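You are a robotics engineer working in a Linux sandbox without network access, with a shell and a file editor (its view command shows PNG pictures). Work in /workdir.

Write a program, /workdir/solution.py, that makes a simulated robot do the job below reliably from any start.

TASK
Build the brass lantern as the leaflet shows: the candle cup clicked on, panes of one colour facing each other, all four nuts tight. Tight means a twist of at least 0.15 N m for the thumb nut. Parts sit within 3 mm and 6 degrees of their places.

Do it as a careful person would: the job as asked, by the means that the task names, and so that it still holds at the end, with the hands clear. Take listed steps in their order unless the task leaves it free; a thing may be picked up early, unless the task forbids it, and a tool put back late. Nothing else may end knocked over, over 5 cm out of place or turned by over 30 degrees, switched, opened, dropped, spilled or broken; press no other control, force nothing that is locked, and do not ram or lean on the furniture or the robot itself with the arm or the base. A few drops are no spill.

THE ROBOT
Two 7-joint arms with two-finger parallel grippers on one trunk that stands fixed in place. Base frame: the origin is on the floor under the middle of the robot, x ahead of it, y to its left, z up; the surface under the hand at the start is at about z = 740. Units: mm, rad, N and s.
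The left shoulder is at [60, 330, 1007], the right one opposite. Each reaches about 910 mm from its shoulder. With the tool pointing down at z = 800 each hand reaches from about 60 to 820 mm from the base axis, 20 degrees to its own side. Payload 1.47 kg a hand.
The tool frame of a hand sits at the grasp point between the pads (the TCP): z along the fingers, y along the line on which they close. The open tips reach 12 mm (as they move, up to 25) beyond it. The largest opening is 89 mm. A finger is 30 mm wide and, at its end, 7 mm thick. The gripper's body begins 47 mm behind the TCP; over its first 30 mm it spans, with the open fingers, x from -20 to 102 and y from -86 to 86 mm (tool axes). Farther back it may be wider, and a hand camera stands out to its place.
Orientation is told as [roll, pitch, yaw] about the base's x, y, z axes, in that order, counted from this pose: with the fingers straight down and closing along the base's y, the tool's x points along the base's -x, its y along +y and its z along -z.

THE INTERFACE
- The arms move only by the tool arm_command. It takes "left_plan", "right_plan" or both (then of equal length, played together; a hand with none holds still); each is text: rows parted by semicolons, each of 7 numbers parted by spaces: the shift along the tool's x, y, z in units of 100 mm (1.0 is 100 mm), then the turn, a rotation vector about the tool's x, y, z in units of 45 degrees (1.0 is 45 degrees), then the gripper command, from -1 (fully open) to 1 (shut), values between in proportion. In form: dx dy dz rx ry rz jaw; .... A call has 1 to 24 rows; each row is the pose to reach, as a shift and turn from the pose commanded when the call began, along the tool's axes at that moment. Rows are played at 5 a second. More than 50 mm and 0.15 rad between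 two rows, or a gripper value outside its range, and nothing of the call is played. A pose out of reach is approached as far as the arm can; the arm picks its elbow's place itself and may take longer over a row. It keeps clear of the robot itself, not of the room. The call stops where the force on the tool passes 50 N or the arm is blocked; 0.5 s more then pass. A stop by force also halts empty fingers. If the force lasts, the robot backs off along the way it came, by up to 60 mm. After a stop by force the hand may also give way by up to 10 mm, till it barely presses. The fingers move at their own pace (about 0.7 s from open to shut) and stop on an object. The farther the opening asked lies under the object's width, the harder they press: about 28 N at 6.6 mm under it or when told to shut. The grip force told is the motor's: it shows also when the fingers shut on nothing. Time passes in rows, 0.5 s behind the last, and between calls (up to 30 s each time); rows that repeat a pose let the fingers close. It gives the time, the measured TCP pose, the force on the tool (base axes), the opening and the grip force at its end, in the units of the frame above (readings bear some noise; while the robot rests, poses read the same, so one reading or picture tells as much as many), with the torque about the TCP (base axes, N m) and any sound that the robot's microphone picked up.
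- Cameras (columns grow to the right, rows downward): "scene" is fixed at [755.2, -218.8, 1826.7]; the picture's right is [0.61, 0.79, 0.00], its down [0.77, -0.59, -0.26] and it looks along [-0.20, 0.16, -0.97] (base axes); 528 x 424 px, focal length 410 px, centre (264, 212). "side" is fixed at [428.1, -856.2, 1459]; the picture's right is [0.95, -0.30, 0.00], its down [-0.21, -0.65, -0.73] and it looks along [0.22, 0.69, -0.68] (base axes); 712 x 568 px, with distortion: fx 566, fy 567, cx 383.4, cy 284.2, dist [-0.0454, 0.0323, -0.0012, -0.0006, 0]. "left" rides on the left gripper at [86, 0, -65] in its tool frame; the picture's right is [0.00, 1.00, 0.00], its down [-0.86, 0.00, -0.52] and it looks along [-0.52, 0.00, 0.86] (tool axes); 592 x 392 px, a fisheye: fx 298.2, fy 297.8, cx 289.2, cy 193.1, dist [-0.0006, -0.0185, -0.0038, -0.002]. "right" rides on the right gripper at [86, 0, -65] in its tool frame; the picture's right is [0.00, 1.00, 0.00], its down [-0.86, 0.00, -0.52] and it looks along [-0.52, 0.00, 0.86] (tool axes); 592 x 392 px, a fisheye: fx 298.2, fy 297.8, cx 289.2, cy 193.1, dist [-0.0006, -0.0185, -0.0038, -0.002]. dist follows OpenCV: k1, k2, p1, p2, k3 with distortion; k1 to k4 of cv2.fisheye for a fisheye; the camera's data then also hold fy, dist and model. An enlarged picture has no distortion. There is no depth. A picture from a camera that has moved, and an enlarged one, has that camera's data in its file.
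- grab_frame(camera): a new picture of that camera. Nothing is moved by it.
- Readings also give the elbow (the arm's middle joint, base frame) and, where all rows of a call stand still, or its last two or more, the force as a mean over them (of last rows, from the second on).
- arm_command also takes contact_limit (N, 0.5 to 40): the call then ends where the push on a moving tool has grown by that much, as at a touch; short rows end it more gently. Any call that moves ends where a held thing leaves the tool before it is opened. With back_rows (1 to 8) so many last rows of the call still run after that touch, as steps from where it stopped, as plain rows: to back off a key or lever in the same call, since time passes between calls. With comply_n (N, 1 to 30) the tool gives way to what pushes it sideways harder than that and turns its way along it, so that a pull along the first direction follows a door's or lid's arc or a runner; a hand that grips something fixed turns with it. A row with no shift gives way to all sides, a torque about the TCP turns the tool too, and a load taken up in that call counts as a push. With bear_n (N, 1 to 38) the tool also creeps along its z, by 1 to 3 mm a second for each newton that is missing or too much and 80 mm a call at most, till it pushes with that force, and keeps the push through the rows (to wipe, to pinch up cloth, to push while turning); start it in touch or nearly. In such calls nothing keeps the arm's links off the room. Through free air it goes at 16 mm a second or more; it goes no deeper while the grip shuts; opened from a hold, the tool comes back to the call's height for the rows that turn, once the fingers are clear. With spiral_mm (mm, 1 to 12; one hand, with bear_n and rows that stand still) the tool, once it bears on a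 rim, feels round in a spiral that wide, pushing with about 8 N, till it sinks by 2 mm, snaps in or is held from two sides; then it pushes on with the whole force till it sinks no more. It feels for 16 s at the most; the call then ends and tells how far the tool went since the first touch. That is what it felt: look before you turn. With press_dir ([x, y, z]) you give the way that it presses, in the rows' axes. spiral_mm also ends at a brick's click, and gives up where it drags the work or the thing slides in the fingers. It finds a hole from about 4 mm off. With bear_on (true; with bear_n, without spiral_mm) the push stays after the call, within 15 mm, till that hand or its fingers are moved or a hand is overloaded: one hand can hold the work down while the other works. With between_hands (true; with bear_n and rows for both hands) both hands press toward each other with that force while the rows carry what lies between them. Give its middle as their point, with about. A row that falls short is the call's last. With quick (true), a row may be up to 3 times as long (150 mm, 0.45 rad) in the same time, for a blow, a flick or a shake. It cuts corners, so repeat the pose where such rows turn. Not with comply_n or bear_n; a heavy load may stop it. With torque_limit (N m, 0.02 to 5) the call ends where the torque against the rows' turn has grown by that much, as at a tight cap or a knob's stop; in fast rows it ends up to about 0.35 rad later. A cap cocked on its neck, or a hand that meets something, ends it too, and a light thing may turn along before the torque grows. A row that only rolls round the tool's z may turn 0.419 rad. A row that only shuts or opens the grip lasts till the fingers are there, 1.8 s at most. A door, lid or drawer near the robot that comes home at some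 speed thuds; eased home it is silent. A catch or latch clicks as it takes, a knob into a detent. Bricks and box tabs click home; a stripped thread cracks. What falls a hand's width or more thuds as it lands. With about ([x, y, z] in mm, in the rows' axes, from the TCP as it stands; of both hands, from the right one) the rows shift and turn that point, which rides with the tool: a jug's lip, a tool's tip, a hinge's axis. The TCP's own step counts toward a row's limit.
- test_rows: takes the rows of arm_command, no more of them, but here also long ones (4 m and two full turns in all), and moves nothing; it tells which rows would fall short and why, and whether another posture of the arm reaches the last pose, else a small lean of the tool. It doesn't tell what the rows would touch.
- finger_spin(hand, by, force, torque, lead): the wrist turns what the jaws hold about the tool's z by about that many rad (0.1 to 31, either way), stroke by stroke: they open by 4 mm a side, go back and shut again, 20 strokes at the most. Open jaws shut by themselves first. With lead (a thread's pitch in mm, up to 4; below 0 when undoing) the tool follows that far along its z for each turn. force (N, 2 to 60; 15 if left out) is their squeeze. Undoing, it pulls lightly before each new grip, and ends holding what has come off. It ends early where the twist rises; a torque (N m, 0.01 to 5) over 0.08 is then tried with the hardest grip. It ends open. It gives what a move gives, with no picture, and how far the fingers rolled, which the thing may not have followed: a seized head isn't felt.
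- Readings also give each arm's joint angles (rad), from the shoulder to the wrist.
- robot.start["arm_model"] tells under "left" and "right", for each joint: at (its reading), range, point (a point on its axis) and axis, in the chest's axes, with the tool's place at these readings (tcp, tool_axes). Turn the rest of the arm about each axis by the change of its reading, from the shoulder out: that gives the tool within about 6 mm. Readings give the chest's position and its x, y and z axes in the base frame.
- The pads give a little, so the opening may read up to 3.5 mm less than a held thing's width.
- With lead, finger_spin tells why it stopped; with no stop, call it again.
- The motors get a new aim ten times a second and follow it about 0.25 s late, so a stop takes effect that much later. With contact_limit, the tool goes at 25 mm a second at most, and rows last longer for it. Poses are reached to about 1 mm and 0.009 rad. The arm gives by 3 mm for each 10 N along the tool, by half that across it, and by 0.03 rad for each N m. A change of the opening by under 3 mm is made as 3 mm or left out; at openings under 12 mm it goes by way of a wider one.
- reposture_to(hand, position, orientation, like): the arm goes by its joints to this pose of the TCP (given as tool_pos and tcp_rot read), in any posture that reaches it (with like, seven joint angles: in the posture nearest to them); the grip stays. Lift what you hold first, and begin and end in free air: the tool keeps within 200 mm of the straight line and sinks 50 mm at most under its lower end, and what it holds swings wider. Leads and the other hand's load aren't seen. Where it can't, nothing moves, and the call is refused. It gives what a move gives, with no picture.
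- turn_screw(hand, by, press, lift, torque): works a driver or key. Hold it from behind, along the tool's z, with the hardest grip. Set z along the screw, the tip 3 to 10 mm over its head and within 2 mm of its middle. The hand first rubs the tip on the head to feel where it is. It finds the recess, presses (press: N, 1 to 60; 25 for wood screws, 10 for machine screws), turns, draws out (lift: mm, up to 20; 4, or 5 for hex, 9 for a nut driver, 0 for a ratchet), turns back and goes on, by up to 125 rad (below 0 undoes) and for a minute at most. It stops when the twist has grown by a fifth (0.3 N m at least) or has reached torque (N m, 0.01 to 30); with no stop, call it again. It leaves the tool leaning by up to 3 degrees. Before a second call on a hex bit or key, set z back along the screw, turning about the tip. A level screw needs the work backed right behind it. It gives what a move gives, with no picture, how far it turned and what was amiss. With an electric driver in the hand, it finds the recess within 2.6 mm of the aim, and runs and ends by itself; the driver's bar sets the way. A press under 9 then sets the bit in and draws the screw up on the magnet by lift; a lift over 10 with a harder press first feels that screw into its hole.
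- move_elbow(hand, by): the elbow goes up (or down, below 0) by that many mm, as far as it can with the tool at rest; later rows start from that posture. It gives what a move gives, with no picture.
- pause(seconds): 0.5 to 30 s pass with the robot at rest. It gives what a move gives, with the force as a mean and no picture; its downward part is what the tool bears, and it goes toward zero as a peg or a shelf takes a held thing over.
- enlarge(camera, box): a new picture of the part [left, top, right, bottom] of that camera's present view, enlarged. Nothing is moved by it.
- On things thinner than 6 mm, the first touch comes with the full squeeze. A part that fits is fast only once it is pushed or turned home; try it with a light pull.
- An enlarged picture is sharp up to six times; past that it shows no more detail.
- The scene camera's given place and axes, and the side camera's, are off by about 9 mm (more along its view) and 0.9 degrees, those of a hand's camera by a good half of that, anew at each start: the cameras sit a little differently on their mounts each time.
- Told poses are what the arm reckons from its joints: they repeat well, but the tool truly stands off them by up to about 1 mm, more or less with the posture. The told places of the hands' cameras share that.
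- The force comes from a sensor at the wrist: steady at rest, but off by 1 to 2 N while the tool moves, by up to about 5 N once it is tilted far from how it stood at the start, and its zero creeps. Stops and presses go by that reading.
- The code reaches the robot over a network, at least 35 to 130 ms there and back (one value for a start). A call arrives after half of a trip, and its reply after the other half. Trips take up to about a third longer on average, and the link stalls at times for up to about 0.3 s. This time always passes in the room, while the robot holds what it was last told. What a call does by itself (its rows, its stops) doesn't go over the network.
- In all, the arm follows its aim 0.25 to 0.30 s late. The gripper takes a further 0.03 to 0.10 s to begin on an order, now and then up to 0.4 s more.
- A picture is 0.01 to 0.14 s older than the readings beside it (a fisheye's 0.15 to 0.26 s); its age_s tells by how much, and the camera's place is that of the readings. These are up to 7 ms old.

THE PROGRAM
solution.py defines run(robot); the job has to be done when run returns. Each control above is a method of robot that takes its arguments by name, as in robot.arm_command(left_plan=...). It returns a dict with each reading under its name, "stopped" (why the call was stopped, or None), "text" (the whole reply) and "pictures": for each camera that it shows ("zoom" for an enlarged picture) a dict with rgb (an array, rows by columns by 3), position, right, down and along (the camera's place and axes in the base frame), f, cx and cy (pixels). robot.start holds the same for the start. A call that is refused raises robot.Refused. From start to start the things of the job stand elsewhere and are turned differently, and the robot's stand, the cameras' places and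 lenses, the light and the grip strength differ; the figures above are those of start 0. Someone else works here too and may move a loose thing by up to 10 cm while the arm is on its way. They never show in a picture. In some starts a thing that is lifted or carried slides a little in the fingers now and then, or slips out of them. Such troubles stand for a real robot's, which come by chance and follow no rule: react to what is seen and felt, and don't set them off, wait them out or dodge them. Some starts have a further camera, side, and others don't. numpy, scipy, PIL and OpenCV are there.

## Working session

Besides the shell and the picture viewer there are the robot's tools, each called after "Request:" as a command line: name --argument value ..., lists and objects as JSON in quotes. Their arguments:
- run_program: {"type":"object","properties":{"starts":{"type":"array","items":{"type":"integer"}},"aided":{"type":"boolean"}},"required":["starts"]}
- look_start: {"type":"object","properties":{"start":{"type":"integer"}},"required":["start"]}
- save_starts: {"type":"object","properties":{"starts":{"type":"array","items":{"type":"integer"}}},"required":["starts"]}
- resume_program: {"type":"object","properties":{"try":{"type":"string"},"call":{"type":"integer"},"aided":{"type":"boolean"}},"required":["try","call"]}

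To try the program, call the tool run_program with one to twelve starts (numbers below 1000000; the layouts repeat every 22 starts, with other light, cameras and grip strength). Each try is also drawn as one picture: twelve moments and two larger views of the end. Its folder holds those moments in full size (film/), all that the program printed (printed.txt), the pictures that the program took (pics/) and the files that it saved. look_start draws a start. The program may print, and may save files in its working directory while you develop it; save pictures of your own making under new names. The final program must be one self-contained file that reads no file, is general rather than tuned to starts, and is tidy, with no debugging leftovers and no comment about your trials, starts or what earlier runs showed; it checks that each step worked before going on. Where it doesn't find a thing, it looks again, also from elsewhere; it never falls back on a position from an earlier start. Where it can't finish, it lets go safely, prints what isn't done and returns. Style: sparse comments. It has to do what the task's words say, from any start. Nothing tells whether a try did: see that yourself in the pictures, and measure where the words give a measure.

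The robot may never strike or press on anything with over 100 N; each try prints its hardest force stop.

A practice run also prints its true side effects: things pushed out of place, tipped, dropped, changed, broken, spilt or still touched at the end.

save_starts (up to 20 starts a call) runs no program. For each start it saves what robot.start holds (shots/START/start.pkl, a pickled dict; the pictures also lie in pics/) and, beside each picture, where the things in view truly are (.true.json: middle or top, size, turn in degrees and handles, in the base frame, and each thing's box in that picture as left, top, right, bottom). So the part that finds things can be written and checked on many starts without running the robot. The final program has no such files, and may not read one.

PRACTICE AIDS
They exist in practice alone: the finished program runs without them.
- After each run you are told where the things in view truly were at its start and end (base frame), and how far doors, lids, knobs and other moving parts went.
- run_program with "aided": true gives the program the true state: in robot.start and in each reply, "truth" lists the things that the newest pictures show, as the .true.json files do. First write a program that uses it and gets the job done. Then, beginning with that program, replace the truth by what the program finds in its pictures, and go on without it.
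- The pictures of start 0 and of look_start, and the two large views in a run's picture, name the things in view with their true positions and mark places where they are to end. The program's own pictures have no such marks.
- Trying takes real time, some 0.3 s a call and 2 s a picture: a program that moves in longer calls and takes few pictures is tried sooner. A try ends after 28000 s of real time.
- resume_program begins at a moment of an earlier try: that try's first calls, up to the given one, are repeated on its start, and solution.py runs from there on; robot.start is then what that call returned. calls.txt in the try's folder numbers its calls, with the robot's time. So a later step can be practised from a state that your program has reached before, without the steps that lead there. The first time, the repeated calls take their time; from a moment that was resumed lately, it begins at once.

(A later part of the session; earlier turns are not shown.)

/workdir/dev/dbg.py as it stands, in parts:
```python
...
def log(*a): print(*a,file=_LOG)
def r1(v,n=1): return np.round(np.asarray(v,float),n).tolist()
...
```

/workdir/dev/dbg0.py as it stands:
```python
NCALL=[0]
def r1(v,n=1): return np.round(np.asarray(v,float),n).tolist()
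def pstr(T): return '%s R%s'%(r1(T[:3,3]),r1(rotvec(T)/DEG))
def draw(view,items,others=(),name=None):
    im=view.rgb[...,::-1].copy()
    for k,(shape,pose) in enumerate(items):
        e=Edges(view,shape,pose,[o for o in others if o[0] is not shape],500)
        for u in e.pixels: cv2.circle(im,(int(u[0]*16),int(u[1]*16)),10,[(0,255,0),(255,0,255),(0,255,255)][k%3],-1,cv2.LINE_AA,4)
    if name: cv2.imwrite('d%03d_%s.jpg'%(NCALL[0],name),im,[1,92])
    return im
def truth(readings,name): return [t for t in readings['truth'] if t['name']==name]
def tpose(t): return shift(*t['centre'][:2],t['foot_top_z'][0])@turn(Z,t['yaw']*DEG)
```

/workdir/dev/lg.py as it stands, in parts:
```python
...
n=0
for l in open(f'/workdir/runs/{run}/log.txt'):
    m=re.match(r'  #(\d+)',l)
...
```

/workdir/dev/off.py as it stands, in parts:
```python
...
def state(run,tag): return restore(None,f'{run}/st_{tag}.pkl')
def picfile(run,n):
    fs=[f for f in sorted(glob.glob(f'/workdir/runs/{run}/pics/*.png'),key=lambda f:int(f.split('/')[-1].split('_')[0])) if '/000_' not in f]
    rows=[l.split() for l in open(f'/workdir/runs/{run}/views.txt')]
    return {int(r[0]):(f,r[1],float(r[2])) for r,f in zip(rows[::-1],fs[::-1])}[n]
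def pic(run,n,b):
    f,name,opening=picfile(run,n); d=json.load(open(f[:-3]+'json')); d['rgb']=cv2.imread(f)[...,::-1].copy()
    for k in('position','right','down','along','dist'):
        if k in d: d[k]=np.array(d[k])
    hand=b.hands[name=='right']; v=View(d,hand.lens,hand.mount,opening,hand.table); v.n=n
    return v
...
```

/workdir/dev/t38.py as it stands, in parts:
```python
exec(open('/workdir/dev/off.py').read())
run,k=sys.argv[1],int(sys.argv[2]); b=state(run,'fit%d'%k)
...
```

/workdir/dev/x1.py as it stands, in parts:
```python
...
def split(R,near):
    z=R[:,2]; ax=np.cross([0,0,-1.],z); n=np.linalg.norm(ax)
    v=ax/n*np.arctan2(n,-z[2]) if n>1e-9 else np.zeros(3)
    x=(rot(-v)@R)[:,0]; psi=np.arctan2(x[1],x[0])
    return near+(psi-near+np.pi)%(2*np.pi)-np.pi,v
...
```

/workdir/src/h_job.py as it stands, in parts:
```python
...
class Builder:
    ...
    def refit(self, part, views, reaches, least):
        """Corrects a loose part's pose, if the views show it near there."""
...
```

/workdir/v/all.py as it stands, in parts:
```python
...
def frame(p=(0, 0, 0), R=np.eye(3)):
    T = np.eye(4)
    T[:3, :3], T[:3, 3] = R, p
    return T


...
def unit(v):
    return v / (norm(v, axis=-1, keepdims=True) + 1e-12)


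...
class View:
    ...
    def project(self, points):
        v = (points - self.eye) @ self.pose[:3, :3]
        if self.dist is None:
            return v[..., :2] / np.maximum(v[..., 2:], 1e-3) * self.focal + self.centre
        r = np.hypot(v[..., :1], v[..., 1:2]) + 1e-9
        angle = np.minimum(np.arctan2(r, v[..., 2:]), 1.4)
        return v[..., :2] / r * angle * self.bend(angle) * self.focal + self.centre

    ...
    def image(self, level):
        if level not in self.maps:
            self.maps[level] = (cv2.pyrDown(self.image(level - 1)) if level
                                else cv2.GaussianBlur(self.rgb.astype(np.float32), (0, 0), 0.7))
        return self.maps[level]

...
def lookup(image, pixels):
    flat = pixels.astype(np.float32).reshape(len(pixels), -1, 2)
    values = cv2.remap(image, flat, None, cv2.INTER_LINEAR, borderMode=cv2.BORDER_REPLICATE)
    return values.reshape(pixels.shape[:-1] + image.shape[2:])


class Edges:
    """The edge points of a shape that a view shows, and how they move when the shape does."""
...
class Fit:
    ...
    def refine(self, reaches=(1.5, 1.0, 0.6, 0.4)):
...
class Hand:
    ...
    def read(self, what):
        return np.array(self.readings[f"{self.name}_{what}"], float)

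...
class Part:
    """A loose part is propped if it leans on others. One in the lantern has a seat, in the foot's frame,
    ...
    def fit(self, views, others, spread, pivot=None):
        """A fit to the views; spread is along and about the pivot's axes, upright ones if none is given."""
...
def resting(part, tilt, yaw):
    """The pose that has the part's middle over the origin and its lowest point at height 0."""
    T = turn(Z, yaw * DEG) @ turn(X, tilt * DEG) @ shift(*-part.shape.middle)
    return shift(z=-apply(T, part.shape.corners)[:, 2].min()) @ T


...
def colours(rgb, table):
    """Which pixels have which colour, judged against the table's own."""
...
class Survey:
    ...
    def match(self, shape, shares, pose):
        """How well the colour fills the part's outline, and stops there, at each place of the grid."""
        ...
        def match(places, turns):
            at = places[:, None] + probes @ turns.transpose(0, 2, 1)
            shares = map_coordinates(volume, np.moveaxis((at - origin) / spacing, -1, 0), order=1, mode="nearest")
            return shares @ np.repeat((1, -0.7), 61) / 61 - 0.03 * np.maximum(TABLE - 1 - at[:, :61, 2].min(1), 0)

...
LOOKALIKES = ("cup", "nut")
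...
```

```bash
cd /workdir; cat > dev/t42.py <<'E'
exec(open('/workdir/dev/off.py').read())
import re
def tint(part,views,others):
    out=[]
    for v in views:
        e=Edges(v,part.shape,part.pose,[(p.shape,p.pose) for p in others])
        if len(e.index)<6: continue
        px=v.project(e.points+2.5*unit(part.middle-e.points))
        out.append(colours(lookup(v.image(0),px[None])[0],v.table)[part.colour].mean())
    return np.round(out,2)
for run in ('022_start45','022_start53'):
    L=open(f'/workdir/runs/{run}/log.txt').read().split('\n'); ns=[int(l.split()[0]) for l in open(f'/workdir/runs/{run}/views.txt')]
    b=state(run,'m78' if run.endswith('53') else sorted([f.split('st_')[-1][:-4] for f in glob.glob(f'/workdir/runs/{run}/st_m*.pkl')],key=lambda s:int(s[1:]))[0])
    b.parts=[p for p in b.parts if p.kind not in LOOKALIKES]
    n=0;seen=0
    for l in L:
        m=re.match(r'  #(\d+)',l)
        if m: n=int(m[1])
        if l.startswith('  inspect'):
            mid=np.array(eval(l[10:l.index(']')+1])); k=ns.index(n+1); vs=[pic(run,x,b) for x in ns[k-2:k+1]]
            if "'cup'" in l or "'nut'" in l:
                res=[]
                for kind in LOOKALIKES:
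                    p=Part(kind,'brass'); p.pose=frame(mid)@resting(p,0,0); p.pose=frame(mid-p.middle)@p.pose
                    b.refit(p,vs,(2.5,1.5,1,0.6),0)
                    each=[p.fit([v],b.parts,(0.7,0.7,0.7,1,1,1)).refine((1,0.6,0.4)).score for v in vs]
                    res.append('%s %.2f each %s tint %s'%(kind,p.score,np.round(each,2),tint(p,vs,b.parts)))
                print(run[-2:],n,mid,' | '.join(res),flush=True)
            elif seen<3 or n in range(455,480):
                seen+=1
                for s in sorted(b.slots,key=lambda s:norm(s[:3,3]-mid))[:2]:
                    p=Part('panel','brass',s); keep=b.parts; b.parts=[q for q in keep if norm(q.middle-p.middle)>10]
                    b.refit(p,vs,(2.5,1.5,1,0.6),0); each=[p.fit([v],b.parts,(0.7,0.7,0.7,1,1,1)).refine((1,0.6,0.4)).score for v in vs]
                    print(run[-2:],n,'slot',r1(p.middle),'%.2f'%p.score,np.round(each,2),tint(p,vs,b.parts)); b.parts=keep
E
timeout 550 python3 dev/t42.py 2>&1 | tail -70
```

```text
45 80 [ 894. -340.  761.] cup 0.14 each [0.03 0.24 0.17] tint [0.91 0.71 0.74] | nut 0.10 each [0.17 0.1  0.09] tint [0.88 0.98 0.92]
45 116 [ 534. -270.  767.] cup 0.25 each [0.41 0.36 0.13] tint [0.35 0.44 0.48] | nut 0.49 each [0.49 0.55 0.58] tint [0.86 0.95 0.91]
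45 123 [ 901. -283.  758.] cup 0.18 each [0.27 0.13 0.19] tint [0.78 0.68 0.78] | nut 0.19 each [0.15 0.28 0.16] tint [0.78 0.83 0.91]
45 130 [ 896. -343.  758.] cup 0.12 each [0.06 0.16 0.17] tint [0.91 0.68 0.76] | nut 0.11 each [0.16 0.04 0.14] tint [0.86 0.97 0.97]
45 139 [531. 216. 768.] cup 0.25 each [0.05 0.5  0.5 ] tint [0. 0. 0.] | nut 0.20 each [0.24 0.49 0.45] tint [0. 0. 0.]
45 146 [ 875. -301.  758.] cup 0.16 each [0.14 0.25 0.04] tint [0.45 0.4  0.37] | nut 0.13 each [0.09 0.19 0.13] tint [0.59 0.79 0.78]
45 155 [521. 163. 765.] cup 0.19 each [0.08 0.48 0.54] tint [0. 0. 0.] | nut 0.04 each [ 0.13 -0.    0.  ] tint [0. 0. 0.]
45 190 [ 538. -268.  767.] cup 0.25 each [0.24 0.28 0.19] tint [0.53 0.45 0.47] | nut 0.47 each [0.48 0.59 0.6 ] tint [0.9  0.89 0.82]
45 197 [ 894. -340.  760.] cup 0.14 each [0.04 0.25 0.15] tint [0.93 0.68 0.8 ] | nut 0.10 each [0.16 0.1  0.07] tint [0.88 0.96 0.95]
45 204 [ 900. -283.  758.] cup 0.20 each [0.29 0.18 0.17] tint [0.78 0.7  0.78] | nut 0.19 each [0.17 0.28 0.17] tint [0.72 0.7  0.84]
45 213 [532. 223. 768.] cup 0.27 each [0.02 0.43 0.5 ] tint [0. 0. 0.] | nut 0.24 each [0.25 0.49 0.49] tint [0. 0. 0.]
45 240 [ 697. -191.  767.] cup 0.23 each [0.04 0.06 0.52] tint [0. 0. 0.] | nut 0.15 each [ 0.02 -0.01  0.39] tint [0. 0. 0.]
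45 250 [645. 190. 752.] cup 0.31 each [0.35 0.32 0.29] tint [0.9  0.85 0.88] | nut 0.16 each [0.18 0.19 0.15] tint [0.85 0.82 0.73]
45 257 [616. -37. 758.] cup 0.15 each [0.07 0.28 0.12] tint [0.21 0.   0.  ] | nut 0.00 each [-0.06 -0.01  0.07] tint [0.23 0.   0.  ]
45 279 [645. 192. 751.] cup 0.31 each [0.3  0.31 0.34] tint [0.97 0.83 0.9 ] | nut 0.14 each [0.14 0.18 0.14] tint [0.84 0.85 0.72]
45 286 [ 707. -192.  768.] cup 0.11 each [0.06 0.32 0.05] tint [0. 0. 0.] | nut 0.05 each [0.06 0.06 0.03] tint [0. 0. 0.]
45 293 [ 687. -230.  768.] cup 0.13 each [0.2  0.13 0.04] tint [0.   0.02 0.03] | nut 0.04 each [0.02 0.06 0.04] tint [0.   0.01 0.04]
45 300 [ 797. -122.  759.] cup 0.00 each [ 0. -0.  0.] tint [0. 0. 0.] | nut 0.00 each [0.   0.   0.01] tint [0. 0. 0.]
45 309 [526. 227. 769.] cup 0.35 each [0.05 0.51 0.56] tint [0. 0. 0.] | nut 0.00 each [-0.01 -0.01 -0.02] tint [0. 0. 0.]
45 331 [645. 194. 751.] cup 0.31 each [0.33 0.29 0.34] tint [0.94 0.85 0.89] | nut 0.26 each [0.29 0.28 0.26] tint [0.88 0.88 0.77]
45 339 [ 683. -187.  767.] cup 0.10 each [-0.    0.19  0.1 ] tint [0. 0. 0.] | nut 0.03 each [-0.    0.08  0.01] tint [0. 0. 0.]
45 346 [ 675. -109.  759.] cup 0.12 each [0.08 0.18 0.1 ] tint [0. 0. 0.] | nut 0.14 each [0.13 0.26 0.05] tint [0. 0. 0.]
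45 356 [525. 216. 766.] cup 0.34 each [0.06 0.5  0.54] tint [0. 0. 0.] | nut 0.16 each [ 0.34 -0.03 -0.02] tint [0.02 0.   0.  ]
45 378 [645. 196. 751.] cup 0.29 each [0.36 0.3  0.23] tint [0.94 0.83 0.91] | nut 0.26 each [0.3  0.28 0.23] tint [0.87 0.88 0.75]
45 385 [ 707. -192.  768.] cup 0.00 each [-0.   -0.01 -0.03] tint [0. 0. 0.] | nut 0.22 each [ 0.03 -0.    0.72] tint [0.01 0.   0.  ]
45 392 [ 672. -105.  759.] cup 0.12 each [0.09 0.17 0.11] tint [0. 0. 0.] | nut 0.17 each [0.17 0.28 0.1 ] tint [0. 0. 0.]
45 401 [526. 230. 768.] cup 0.32 each [0.05 0.44 0.51] tint [0. 0. 0.] | nut 0.08 each [0.07 0.1  0.08] tint [0.05 0.05 0.07]
45 422 [645. 194. 752.] cup 0.28 each [0.19 0.3  0.36] tint [0.94 0.83 0.9 ] | nut 0.28 each [0.28 0.26 0.3 ] tint [0.86 0.89 0.79]
45 430 [ 671. -178.  769.] cup 0.07 each [0.18 0.02 0.04] tint [0. 0. 0.] | nut 0.02 each [0.02 0.02 0.01] tint [0. 0. 0.]
45 437 [ 679. -105.  760.] cup 0.12 each [0.06 0.17 0.11] tint [0. 0. 0.] | nut 0.14 each [0.12 0.24 0.07] tint [0. 0. 0.]
45 444 [ 697. -202.  768.] cup 0.15 each [0.01 0.01 0.32] tint [0. 0. 0.] | nut 0.18 each [0.02 0.   0.42] tint [0. 0. 0.]
45 468 [645. 195. 751.] cup 0.31 each [0.37 0.3  0.32] tint [0.92 0.83 0.9 ] | nut 0.27 each [0.3  0.28 0.27] tint [0.85 0.89 0.77]
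45 475 [ 697. -192.  768.] cup 0.16 each [0.04 0.04 0.35] tint [0. 0. 0.] | nut 0.18 each [0.04 0.01 0.43] tint [0. 0. 0.]
45 482 [ 679. -224.  768.] cup 0.10 each [0.13 0.12 0.05] tint [0.01 0.01 0.12] | nut 0.04 each [0.02 0.04 0.03] tint [0.   0.   0.03]
45 489 [ 797. -120.  759.] cup 0.00 each [0. 0. 0.] tint [0. 0. 0.] | nut 0.00 each [0. 0. 0.] tint [0. 0. 0.]
45 498 [530. 226. 768.] cup 0.34 each [0.05 0.49 0.52] tint [0. 0. 0.] | nut 0.07 each [0.12 0.2  0.15] tint [0.07 0.06 0.08]
45 520 [646. 197. 752.] cup 0.32 each [0.47 0.25 0.21] tint [0.77 0.58 0.67] | nut 0.30 each [0.37 0.31 0.25] tint [0.9  0.86 0.79]
45 528 [ 707. -193.  768.] cup 0.09 each [0.11 0.03 0.07] tint [0.01 0.   0.  ] | nut 0.21 each [ 0.01 -0.    0.72] tint [0.01 0.   0.  ]
45 535 [ 672. -106.  759.] cup 0.12 each [0.06 0.17 0.1 ] tint [0. 0. 0.] | nut 0.14 each [0.11 0.26 0.09] tint [0. 0. 0.]
45 542 [ 679. -226.  768.] cup 0.11 each [0.18 0.07 0.06] tint [0.   0.01 0.07] | nut 0.03 each [0.04 0.03 0.03] tint [0.   0.   0.06]
45 567 [646. 195. 752.] cup 0.28 each [0.22 0.3  0.33] tint [0.9  0.83 0.89] | nut 0.30 each [0.37 0.26 0.27] tint [0.88 0.9  0.75]
45 574 [ 794. -106.  759.] cup 0.00 each [0. 0. 0.] tint [0. 0. 0.] | nut 0.00 each [0. 0. 0.] tint [0. 0. 0.]
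45 583 [525. 214. 766.] cup 0.31 each [0.06 0.47 0.57] tint [0. 0. 0.] | nut 0.04 each [ 0.09  0.   -0.01] tint [0. 0. 0.]
45 605 [646. 197. 752.] cup 0.28 each [0.23 0.3  0.33] tint [0.88 0.82 0.87] | nut 0.29 each [0.38 0.29 0.24] tint [0.9  0.77 0.75]
45 613 [ 697. -201.  768.] cup 0.16 each [0.01 0.02 0.39] tint [0.   0.   0.01] | nut 0.21 each [0.16 0.   0.43] tint [0. 0. 0.]
45 620 [ 781. -113.  759.] cup 0.00 each [0. 0. 0.] tint [0. 0. 0.] | nut 0.00 each [0. 0. 0.] tint [0. 0. 0.]
45 631 [525. 213. 766.] cup 0.32 each [0.07 0.49 0.57] tint [0. 0. 0.] | nut 0.04 each [ 0.11 -0.03 -0.01] tint [0. 0. 0.]
45 653 [646. 196. 751.] cup 0.30 each [0.32 0.29 0.33] tint [0.94 0.82 0.89] | nut 0.30 each [0.38 0.29 0.25] tint [0.9  0.88 0.75]
45 660 [ 667. -101.  759.] cup 0.21 each [0.09 0.34 0.2 ] tint [0. 0. 0.] | nut 0.19 each [0.17 0.29 0.14] tint [0. 0. 0.]
45 667 [ 795. -111.  759.] cup 0.00 each [ 0.  0. -0.] tint [0. 0. 0.] | nut 0.00 each [0. 0. 0.] tint [0. 0. 0.]
45 676 [526. 231. 768.] cup 0.35 each [0.05 0.49 0.54] tint [0. 0. 0.] | nut 0.04 each [0.07 0.09 0.06] tint [0.04 0.06 0.05]
45 697 [646. 194. 752.] cup 0.30 each [0.32 0.29 0.33] tint [0.94 0.84 0.89] | nut 0.28 each [0.37 0.26 0.28] tint [0.88 0.9  0.79]
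45 705 [ 698. -185.  768.] cup 0.07 each [ 0.04 -0.01  0.11] tint [0. 0. 0.] | nut 0.20 each [0.41 0.01 0.  ] tint [0. 0. 0.]
45 712 [ 793. -102.  759.] cup 0.00 each [0. 0. 0.] tint [0. 0. 0.] | nut 0.00 each [0. 0. 0.] tint [0. 0. 0.]
45 721 [530. 226. 769.] cup 0.32 each [0.06 0.49 0.51] tint [0. 0. 0.] | nut 0.07 each [0.15 0.2  0.16] tint [0.1  0.09 0.09]
45 756 [646. 194. 752.] cup 0.31 each [0.32 0.29 0.33] tint [0.94 0.84 0.89] | nut 0.28 each [0.37 0.27 0.29] tint [0.86 0.9  0.81]
45 794 [646. 194. 752.] cup 0.28 each [0.25 0.31 0.34] tint [0.87 0.82 0.88] | nut 0.30 each [0.37 0.26 0.29] tint [0.87 0.91 0.79]
53 34 [ 523. -244.  764.] cup 0.63 each [0.64 0.6  0.67] tint [1.   1.   0.95] | nut 0.38 each [0.36 0.55 0.34] tint [0.98 1.   0.96]
53 41 [ 591. -412.  763.] cup 0.23 each [0.24 0.29 0.21] tint [0.44 0.64 0.53] | nut 0.60 each [0.6  0.6  0.63] tint [1. 1. 1.]
53 50 [ 523. -402.  762.] cup 0.21 each [0.18 0.25 0.3 ] tint [0.47 0.38 0.48] | nut 0.57 each [0.65 0.61 0.56] tint [0.9  0.88 0.9 ]
53 57 [ 601. -532.  753.] cup 0.14 each [0.14 0.17 0.14] tint [0.31 0.2  0.27] | nut 0.66 each [0.68 0.65 0.67] tint [0.77 0.81 0.69]
53 64 [ 627. -280.  762.] cup 0.19 each [0.16 0.14 0.27] tint [0.48 0.44 0.69] | nut 0.54 each [0.55 0.57 0.59] tint [0.88 0.86 1.  ]
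53 92 slot [680.6, 179.3, 766.8] 0.58 [0.6  0.6  0.62] [0.97 0.95 0.94]
53 92 slot [616.5, 176.0, 766.2] 0.64 [0.78 0.48 0.66] [0.46 0.07 0.08]
53 114 slot [679.4, 181.0, 766.5] 0.56 [0.63 0.59 0.47] [0.89 0.64 0.71]
53 114 slot [616.6, 175.8, 766.5] 0.68 [0.88 0.55 0.6 ] [0.52 0.07 0.05]
53 136 slot [679.6, 180.9, 766.6] 0.51 [0.69 0.51 0.45] [0.82 0.64 0.68]
53 136 slot [616.8, 175.6, 766.3] 0.65 [0.88 0.45 0.64] [0.51 0.1  0.11]
53 475 slot [681.5, 180.1, 765.9] 0.59 [0.52 0.75 0.7 ] [0.17 0.33 0.49]
53 475 slot [616.6, 176.3, 766.0] 0.64 [0.78 0.47 0.67] [0.37 0.12 0.09]
```

```bash
cd /workdir; diff src_v020/f_find.py src/f_find.py; diff src_v020/h_job.py src/h_job.py | head -230
```

```text
43,44c43,54
<         leans = self.kind in SHEETS and self.pose[2, 2] > 0.985 and not self.propped
<         return upright(self.pose, 7) if leans else self.pose
---
>         normal = self.pose[:3, 1]
>         if self.kind not in SHEETS or self.propped or abs(normal[2]) > 0.2:
>             return self.pose
>         up = unit(Z - normal * normal[2])
>         base = self.middle + up * (BOARD + 7 - self.middle[2]) / up[2]
>         return frame(base, rot(between(up, Z))) @ frame(-base) @ self.pose
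> 
>     @property
>     def stances(self):
>         """The poses in which a sheet can stand in a slot at the origin; every other one is on end."""
>         return [shift(z=(self.shape.middle[2], 44)[quarter % 2]) @ turn(Z, face) @ turn(Y, quarter * np.pi / 2)
>                 @ frame(-self.shape.middle) for face in (0, np.pi) for quarter in range(4)]
167c177
<         """Up to so many parts like the sample that are not among the known ones, the surest first."""
---
>         """Sightings of parts like the sample that are not among the known ones, till so many are sure."""
181c191
<                        for i in np.argsort(-scores.max(1))[:12 if sample.kind in ROUND else 4]]
---
>                        for i in np.argsort(-scores.max(1))[:None if sample.kind in ROUND else 4]]
188c198
<         return sorted(found, key=lambda part: -part.score)[:count]
---
>         return sorted(found, key=lambda part: -part.score)
225c235
<             if fit.score > 0.3 and len(views) > 2:
---
>             if fit.score > 0.25 and len(views) > 2:
239c249
<         return part if part.score > 0.25 else None
---
>         return part if part.score > 0.2 else None
163c163
<     def look_from(self, hand, T):
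---
>     def look_from(self, hand, T, detail=None):
170c170
<         return hand.picture()
---
>         return hand.picture(detail, 15)
175c175
<     def look_round(self, point):
---
>     def look_round(self, point, swings=(-100, -35, 35, 100), detail=None):
179,180c179
<         return [self.look_from(hand, viewpoint(point, bearing + swing, raised, 270))
<                 for swing, raised in ((-100, 5), (-35, 15), (35, 15), (100, 5))]
---
>         return [self.look_from(hand, viewpoint(point, bearing + swing, 20 - abs(swing) / 7, 270), detail) for swing in swings]
213c212
<             elif part.kind in LOOKALIKES or not self.refit(part, views, (2.5, 1.5, 1), 0.3):
---
>             elif not self.refit(part, views, (2.5, 1.5, 1), 0.3):
215c214
<         rivals = []
---
>         doubtful = []
218c217
<             found = survey.find(sample, count + 2 * (sample.kind in LOOKALIKES), self.parts, self.outline)
---
>             found = survey.find(sample, count + (sample.kind in LOOKALIKES), self.parts, self.outline)
220c219,220
<                 found += survey.tumbled(sample, found, self.parts, self.outline)
---
>                 former = [part for part in self.refuted[-1:] if part.kind == sample.kind]
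>                 found += survey.tumbled(sample, found[:3] + former, self.parts, self.outline)
222,226c222,238
<             if sample.kind in LOOKALIKES:
<                 rivals += found
<             else:
<                 self.admit(found)
<         self.admit(rivals)
---
>             elif sample.kind not in LOOKALIKES:
>                 self.admit([part for part in found if part.score > 0.55])
>             doubtful += found
>         for _ in range(12):
>             doubtful = sorted(filter(self.wanted, doubtful), key=lambda part: -part.score)
>             if doubtful:
>                 rivals = [part for part in doubtful if norm(part.middle - doubtful[0].middle) < doubtful[0].shape.radius]
>                 doubtful = [part for part in doubtful if part not in rivals]
>                 self.admit(self.inspect(rivals))
> 
>     def inspect(self, rivals):
>         """The sightings of one place that enlarged pictures bear out; one that has led to a mishap counts for less."""
>         views = self.look_round(rivals[0].middle, (-70, 0, 70), np.vstack([part.corners for part in rivals]))
>         for part in rivals:
>             self.refit(part, views, (2.5, 1.5, 1, 0.6), 0)
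>             part.score -= 0.04 * (part.propped + sum(norm(old.middle - part.middle) < 5 for old in self.refuted))
>         return [part for part in rivals if part.score > 0.33]
244a257,259
>     def wanted(self, part):
>         return self.lacking(part.kind, part.colour) and not any(overlap(part, old) for old in self.parts)
> 
246,255c261,267
<         """Takes in the surest of the parts found; a sighting that has led to a mishap counts for less."""
<         for part in found:
<             part.score -= 0.12 * sum(old.kind == part.kind and norm(old.pose - part.pose) < 8 for old in self.refuted)
<         for part in sorted(found, key=lambda part: -part.score):
<             if part.score > 0.1 and self.lacking(part.kind, part.colour) and not any(overlap(part, old) for old in self.parts):
<                 slot = self.slot_of(part)
<                 part.pose = part.pose if slot is None else slot
<                 self.parts.append(part)
<                 if part.propped:
<                     self.note_seat(part)
---
>         for part in filter(self.wanted, sorted(found, key=lambda part: -part.score)):
>             slot = self.slot_of(part)
>             if slot is not None:
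>                 part.pose, part.propped = slot, False
>             self.parts.append(part)
>             if part.propped:
>                 self.note_seat(part)
289,292c301,307
<         for slot in self.slots if part.kind in SHEETS and not part.propped else ():
<             offset = inv(slot) @ part.pose
<             if norm(offset[:3, 3]) < 9 and abs(offset[0, 0]) > 0.98 and offset[2, 2] > 0.97:
<                 return slot @ turn(Z, np.pi * (offset[0, 0] < 0))
---
>         """The pose in which a sheet that is in a slot of the rack would stand straight."""
>         for slot in self.slots if part.kind in SHEETS else ():
>             for k, stance in enumerate(part.stances if norm((part.middle - slot[:3, 3])[:2]) < 40 else ()):
>                 offset = inv(slot) @ part.pose @ inv(stance)
>                 along, across, up = apply(offset, 7 * Z) - 7 * Z
>                 if norm(rotvec(offset)) < 0.24 and norm([along * (k % 2 == 0), across, up]) < 8:
>                     return slot @ shift(x=along * (k % 2)) @ stance
306c321,323
<             seen = part.at(slot).fit(views, others, (1, 0.4, 0.4, 4, 0.3, 0.3), slot @ shift(z=7))
---
>             straight = part.at(slot)
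>             base = frame((*straight.middle[:2], BOARD + 7)) @ turn(Z, heading(slot[:3, 1]) + np.pi / 2)
>             seen = straight.fit(views, others, (1 + 1.5 * abs(slot[2, 0]), 0.4, 0.4, 4, 0.3, 0.3), base)
309a327
>             seen.score -= 0.03 * max(sunk(part.at(seen.pose), others) - 2.5, 0)
311c329
<             rolled = [part.at(frame(part.middle) @ pose) for pose in rests(part)] if part.kind == "nut" else []
---
>             rolled = [part.at(frame(part.middle) @ pose) for pose in rests(part)] if part.kind in LOOKALIKES else []
313,314c331
<         if seen.score > least:
<             part.pose = seen.pose
---
>         part.score, part.pose = seen.score, seen.pose if seen.score > least else part.pose
414c431
<         for hand, part.pose in [(self.carrier, first)] if self.carrier else product(self.hands, part.twins):
---
>         for hand, part.pose in [(hand, first) for hand in self.hands if hand.load is part] or product(self.hands, part.twins):
423,425d439
<         hand, grasp, target = choose()
<         if hand.load:
<             return hand, target
426a441,446
>             way = choose()
>             if not way:
>                 raise NoWay(f"no grasp suits the {part.kind}", part)
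>             hand, grasp, target = way
>             if hand.load:
>                 return hand, target
434d453
<             hand, grasp, target = choose()
436a456
>         hand.tare = hand.read("force")[2]
460,461c480,487
<         if hand.load.corners[:, 2].min() < BOARD + LIFT - 10:
<             self.check(hand, hand.move(shift(z=LIFT) @ hand.aim, stride=15, still=0))
---
>         """Raises the load off the ground; if it is too heavy, it has caught on something and is put back."""
>         part, start = hand.load, hand.aim
>         if part.corners[:, 2].min() < BOARD + LIFT - 10:
>             self.check(hand, hand.move(shift(z=LIFT) @ start, stride=15))
>             if hand.tare - hand.read("force")[2] > (6.5 if part.kind == "roof" else 4):
>                 self.feel(hand, start, (0, 10), 10)
>                 self.let_go(hand)
>                 raise Mishap(f"the {part.kind} is caught on something", part)
516,518c542,544
<             yield [(pose, cost) for slot, cost in slots for pose in alike(part.kind, slot)]
<             yield [(slot @ turn(Z, face) @ shift(z=44) @ turn(Y, end * np.pi / 2) @ frame(-part.shape.middle), cost)
<                    for slot, cost in slots for face in (0, np.pi) for end in (1, -1)]
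---
>             yield [(slot @ stance, cost) for slot, cost in slots for stance in part.stances[::4]]
>             if self.slot_of(part) is None:
>                 yield [(slot @ stance, cost) for slot, cost in slots for stance in part.stances[1::2]]
526,528c552,554
<     def set_aside(self, part, hands):
<         def choose():
<             for group in filter(None, self.havens(part, hands)):
---
>     def way_aside(self, part, hands, seats):
>         for group in self.havens(part, hands):
>             while group:
531c557,562
<                 if way:
---
>                 if not way:
>                     break
>                 moved, trial = part.at(way[2]), copy(self)
>                 trial.parts = [moved, *self.besides(part)]
>                 if (not seats or self.slot_of(moved) is None or trial.way_in(moved, seats)
>                         or moved.pose[2, 2] < 0.5 and trial.way_aside(moved, hands, seats)):
533c564,565
<             raise NoWay(f"the {part.kind} can't be gripped", part)
---
>                 group = [(pose, cost) for pose, cost in group if norm(part.at(pose).middle - moved.middle) > 1]
>         return None
535c567,569
<         hand, target = self.take(part, choose)
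---
>     def set_aside(self, part, hands, seats=None):
>         """Leaves the part where one of the hands can take it anew; in a slot only if it gets to a seat from there."""
>         hand, target = self.take(part, lambda: self.way_aside(part, hands, seats))
539,540c573,576
<         self.sight_load([view], hand)
<         slotted = part.kind in SHEETS and abs(target[2, 1]) < 0.5
---
>         if hand.grasp.width > 5:
>             with suppress(Mishap):
>                 self.sight_load([view], hand)
>         slotted = self.slot_of(part.at(target)) is not None
544c580
<         if self.sink(hand, hand.aim[2, 3] - 24, (4, 18), 4 + 3 * slotted) > 11:
---
>         if self.sink(hand, hand.aim[2, 3] - 24, (4, 18), 4 + 3 * slotted) > 11 and self.misses % 4 < 3:
548c584
<         part.propped, self.misses = slotted and target[2, 2] < 0.5, 0
---
>         self.misses = 0
563c599,602
<         if self.feel(hand, first, (0, 15), 3) < 6:
---
>         if part.kind in SHEETS:
>             self.feel(hand, shift(z=-6) @ first, (5, 14), 3)
>             hand.play([frame(step * t) @ hand.aim for t in np.linspace(0, 1, 24)], bear_n=6, comply_n=12)
>         elif self.feel(hand, first, (0, 15), 3) < 6:
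716,717c755,756
<         return sorted((part for sort in wanted for part in self.loose(*sort)),
<                       key=lambda part: (not part.propped, min(norm(part.middle - hand.shoulder) for hand in self.hands)))
---
>         return sorted((part for sort in wanted for part in self.loose(*sort)), key=lambda part: (
>             not part.propped, self.slot_of(part) is None, min(norm(part.middle - hand.shoulder) for hand in self.hands)))
719,721c758,766
<     def fetch(self, part, seats, gap):
<         """Takes the part by a grasp that lets it go into its seat, after setting it down another way if need be."""
<         def choose():
---
>     def way_in(self, part, seats):
>         """The (hand, grasp, (seat, gap)) that takes the part to within the gap of one of the seats, or None.
> 
>         A sheet that can only be held aslant is started into its grooves and slides the rest of the way."""
>         entry, height = HEIGHTS[part.kind]
>         gaps = [(PANEL_GAP * (part.kind == "panel"), 0.7)]
>         if part.kind in SHEETS and part.seat is None:
>             gaps += [(entry - height - started, 0.45) for started in (30, 18)]
>         for gap, steep in gaps:
723,727c768,772
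<             way = self.easiest(part, [base @ seat for seat in seats], (OVER_RODS - seats[0][2, 3] - gap,),
<                                allowed=from_above if part.kind == "nut" else lambda poses: poses[:, 2, 2] < -0.7)
<             if not way:
<                 raise NoWay(f"the {part.kind} can't be taken to its place", part)
<             return way[0], way[1], inv(base) @ way[2]
---
>             way = self.easiest(part, [base @ seat for seat in seats], (OVER_RODS - height - gap,),
>                                allowed=from_above if part.kind == "nut" else lambda poses: poses[:, 2, 2] < -steep)
```

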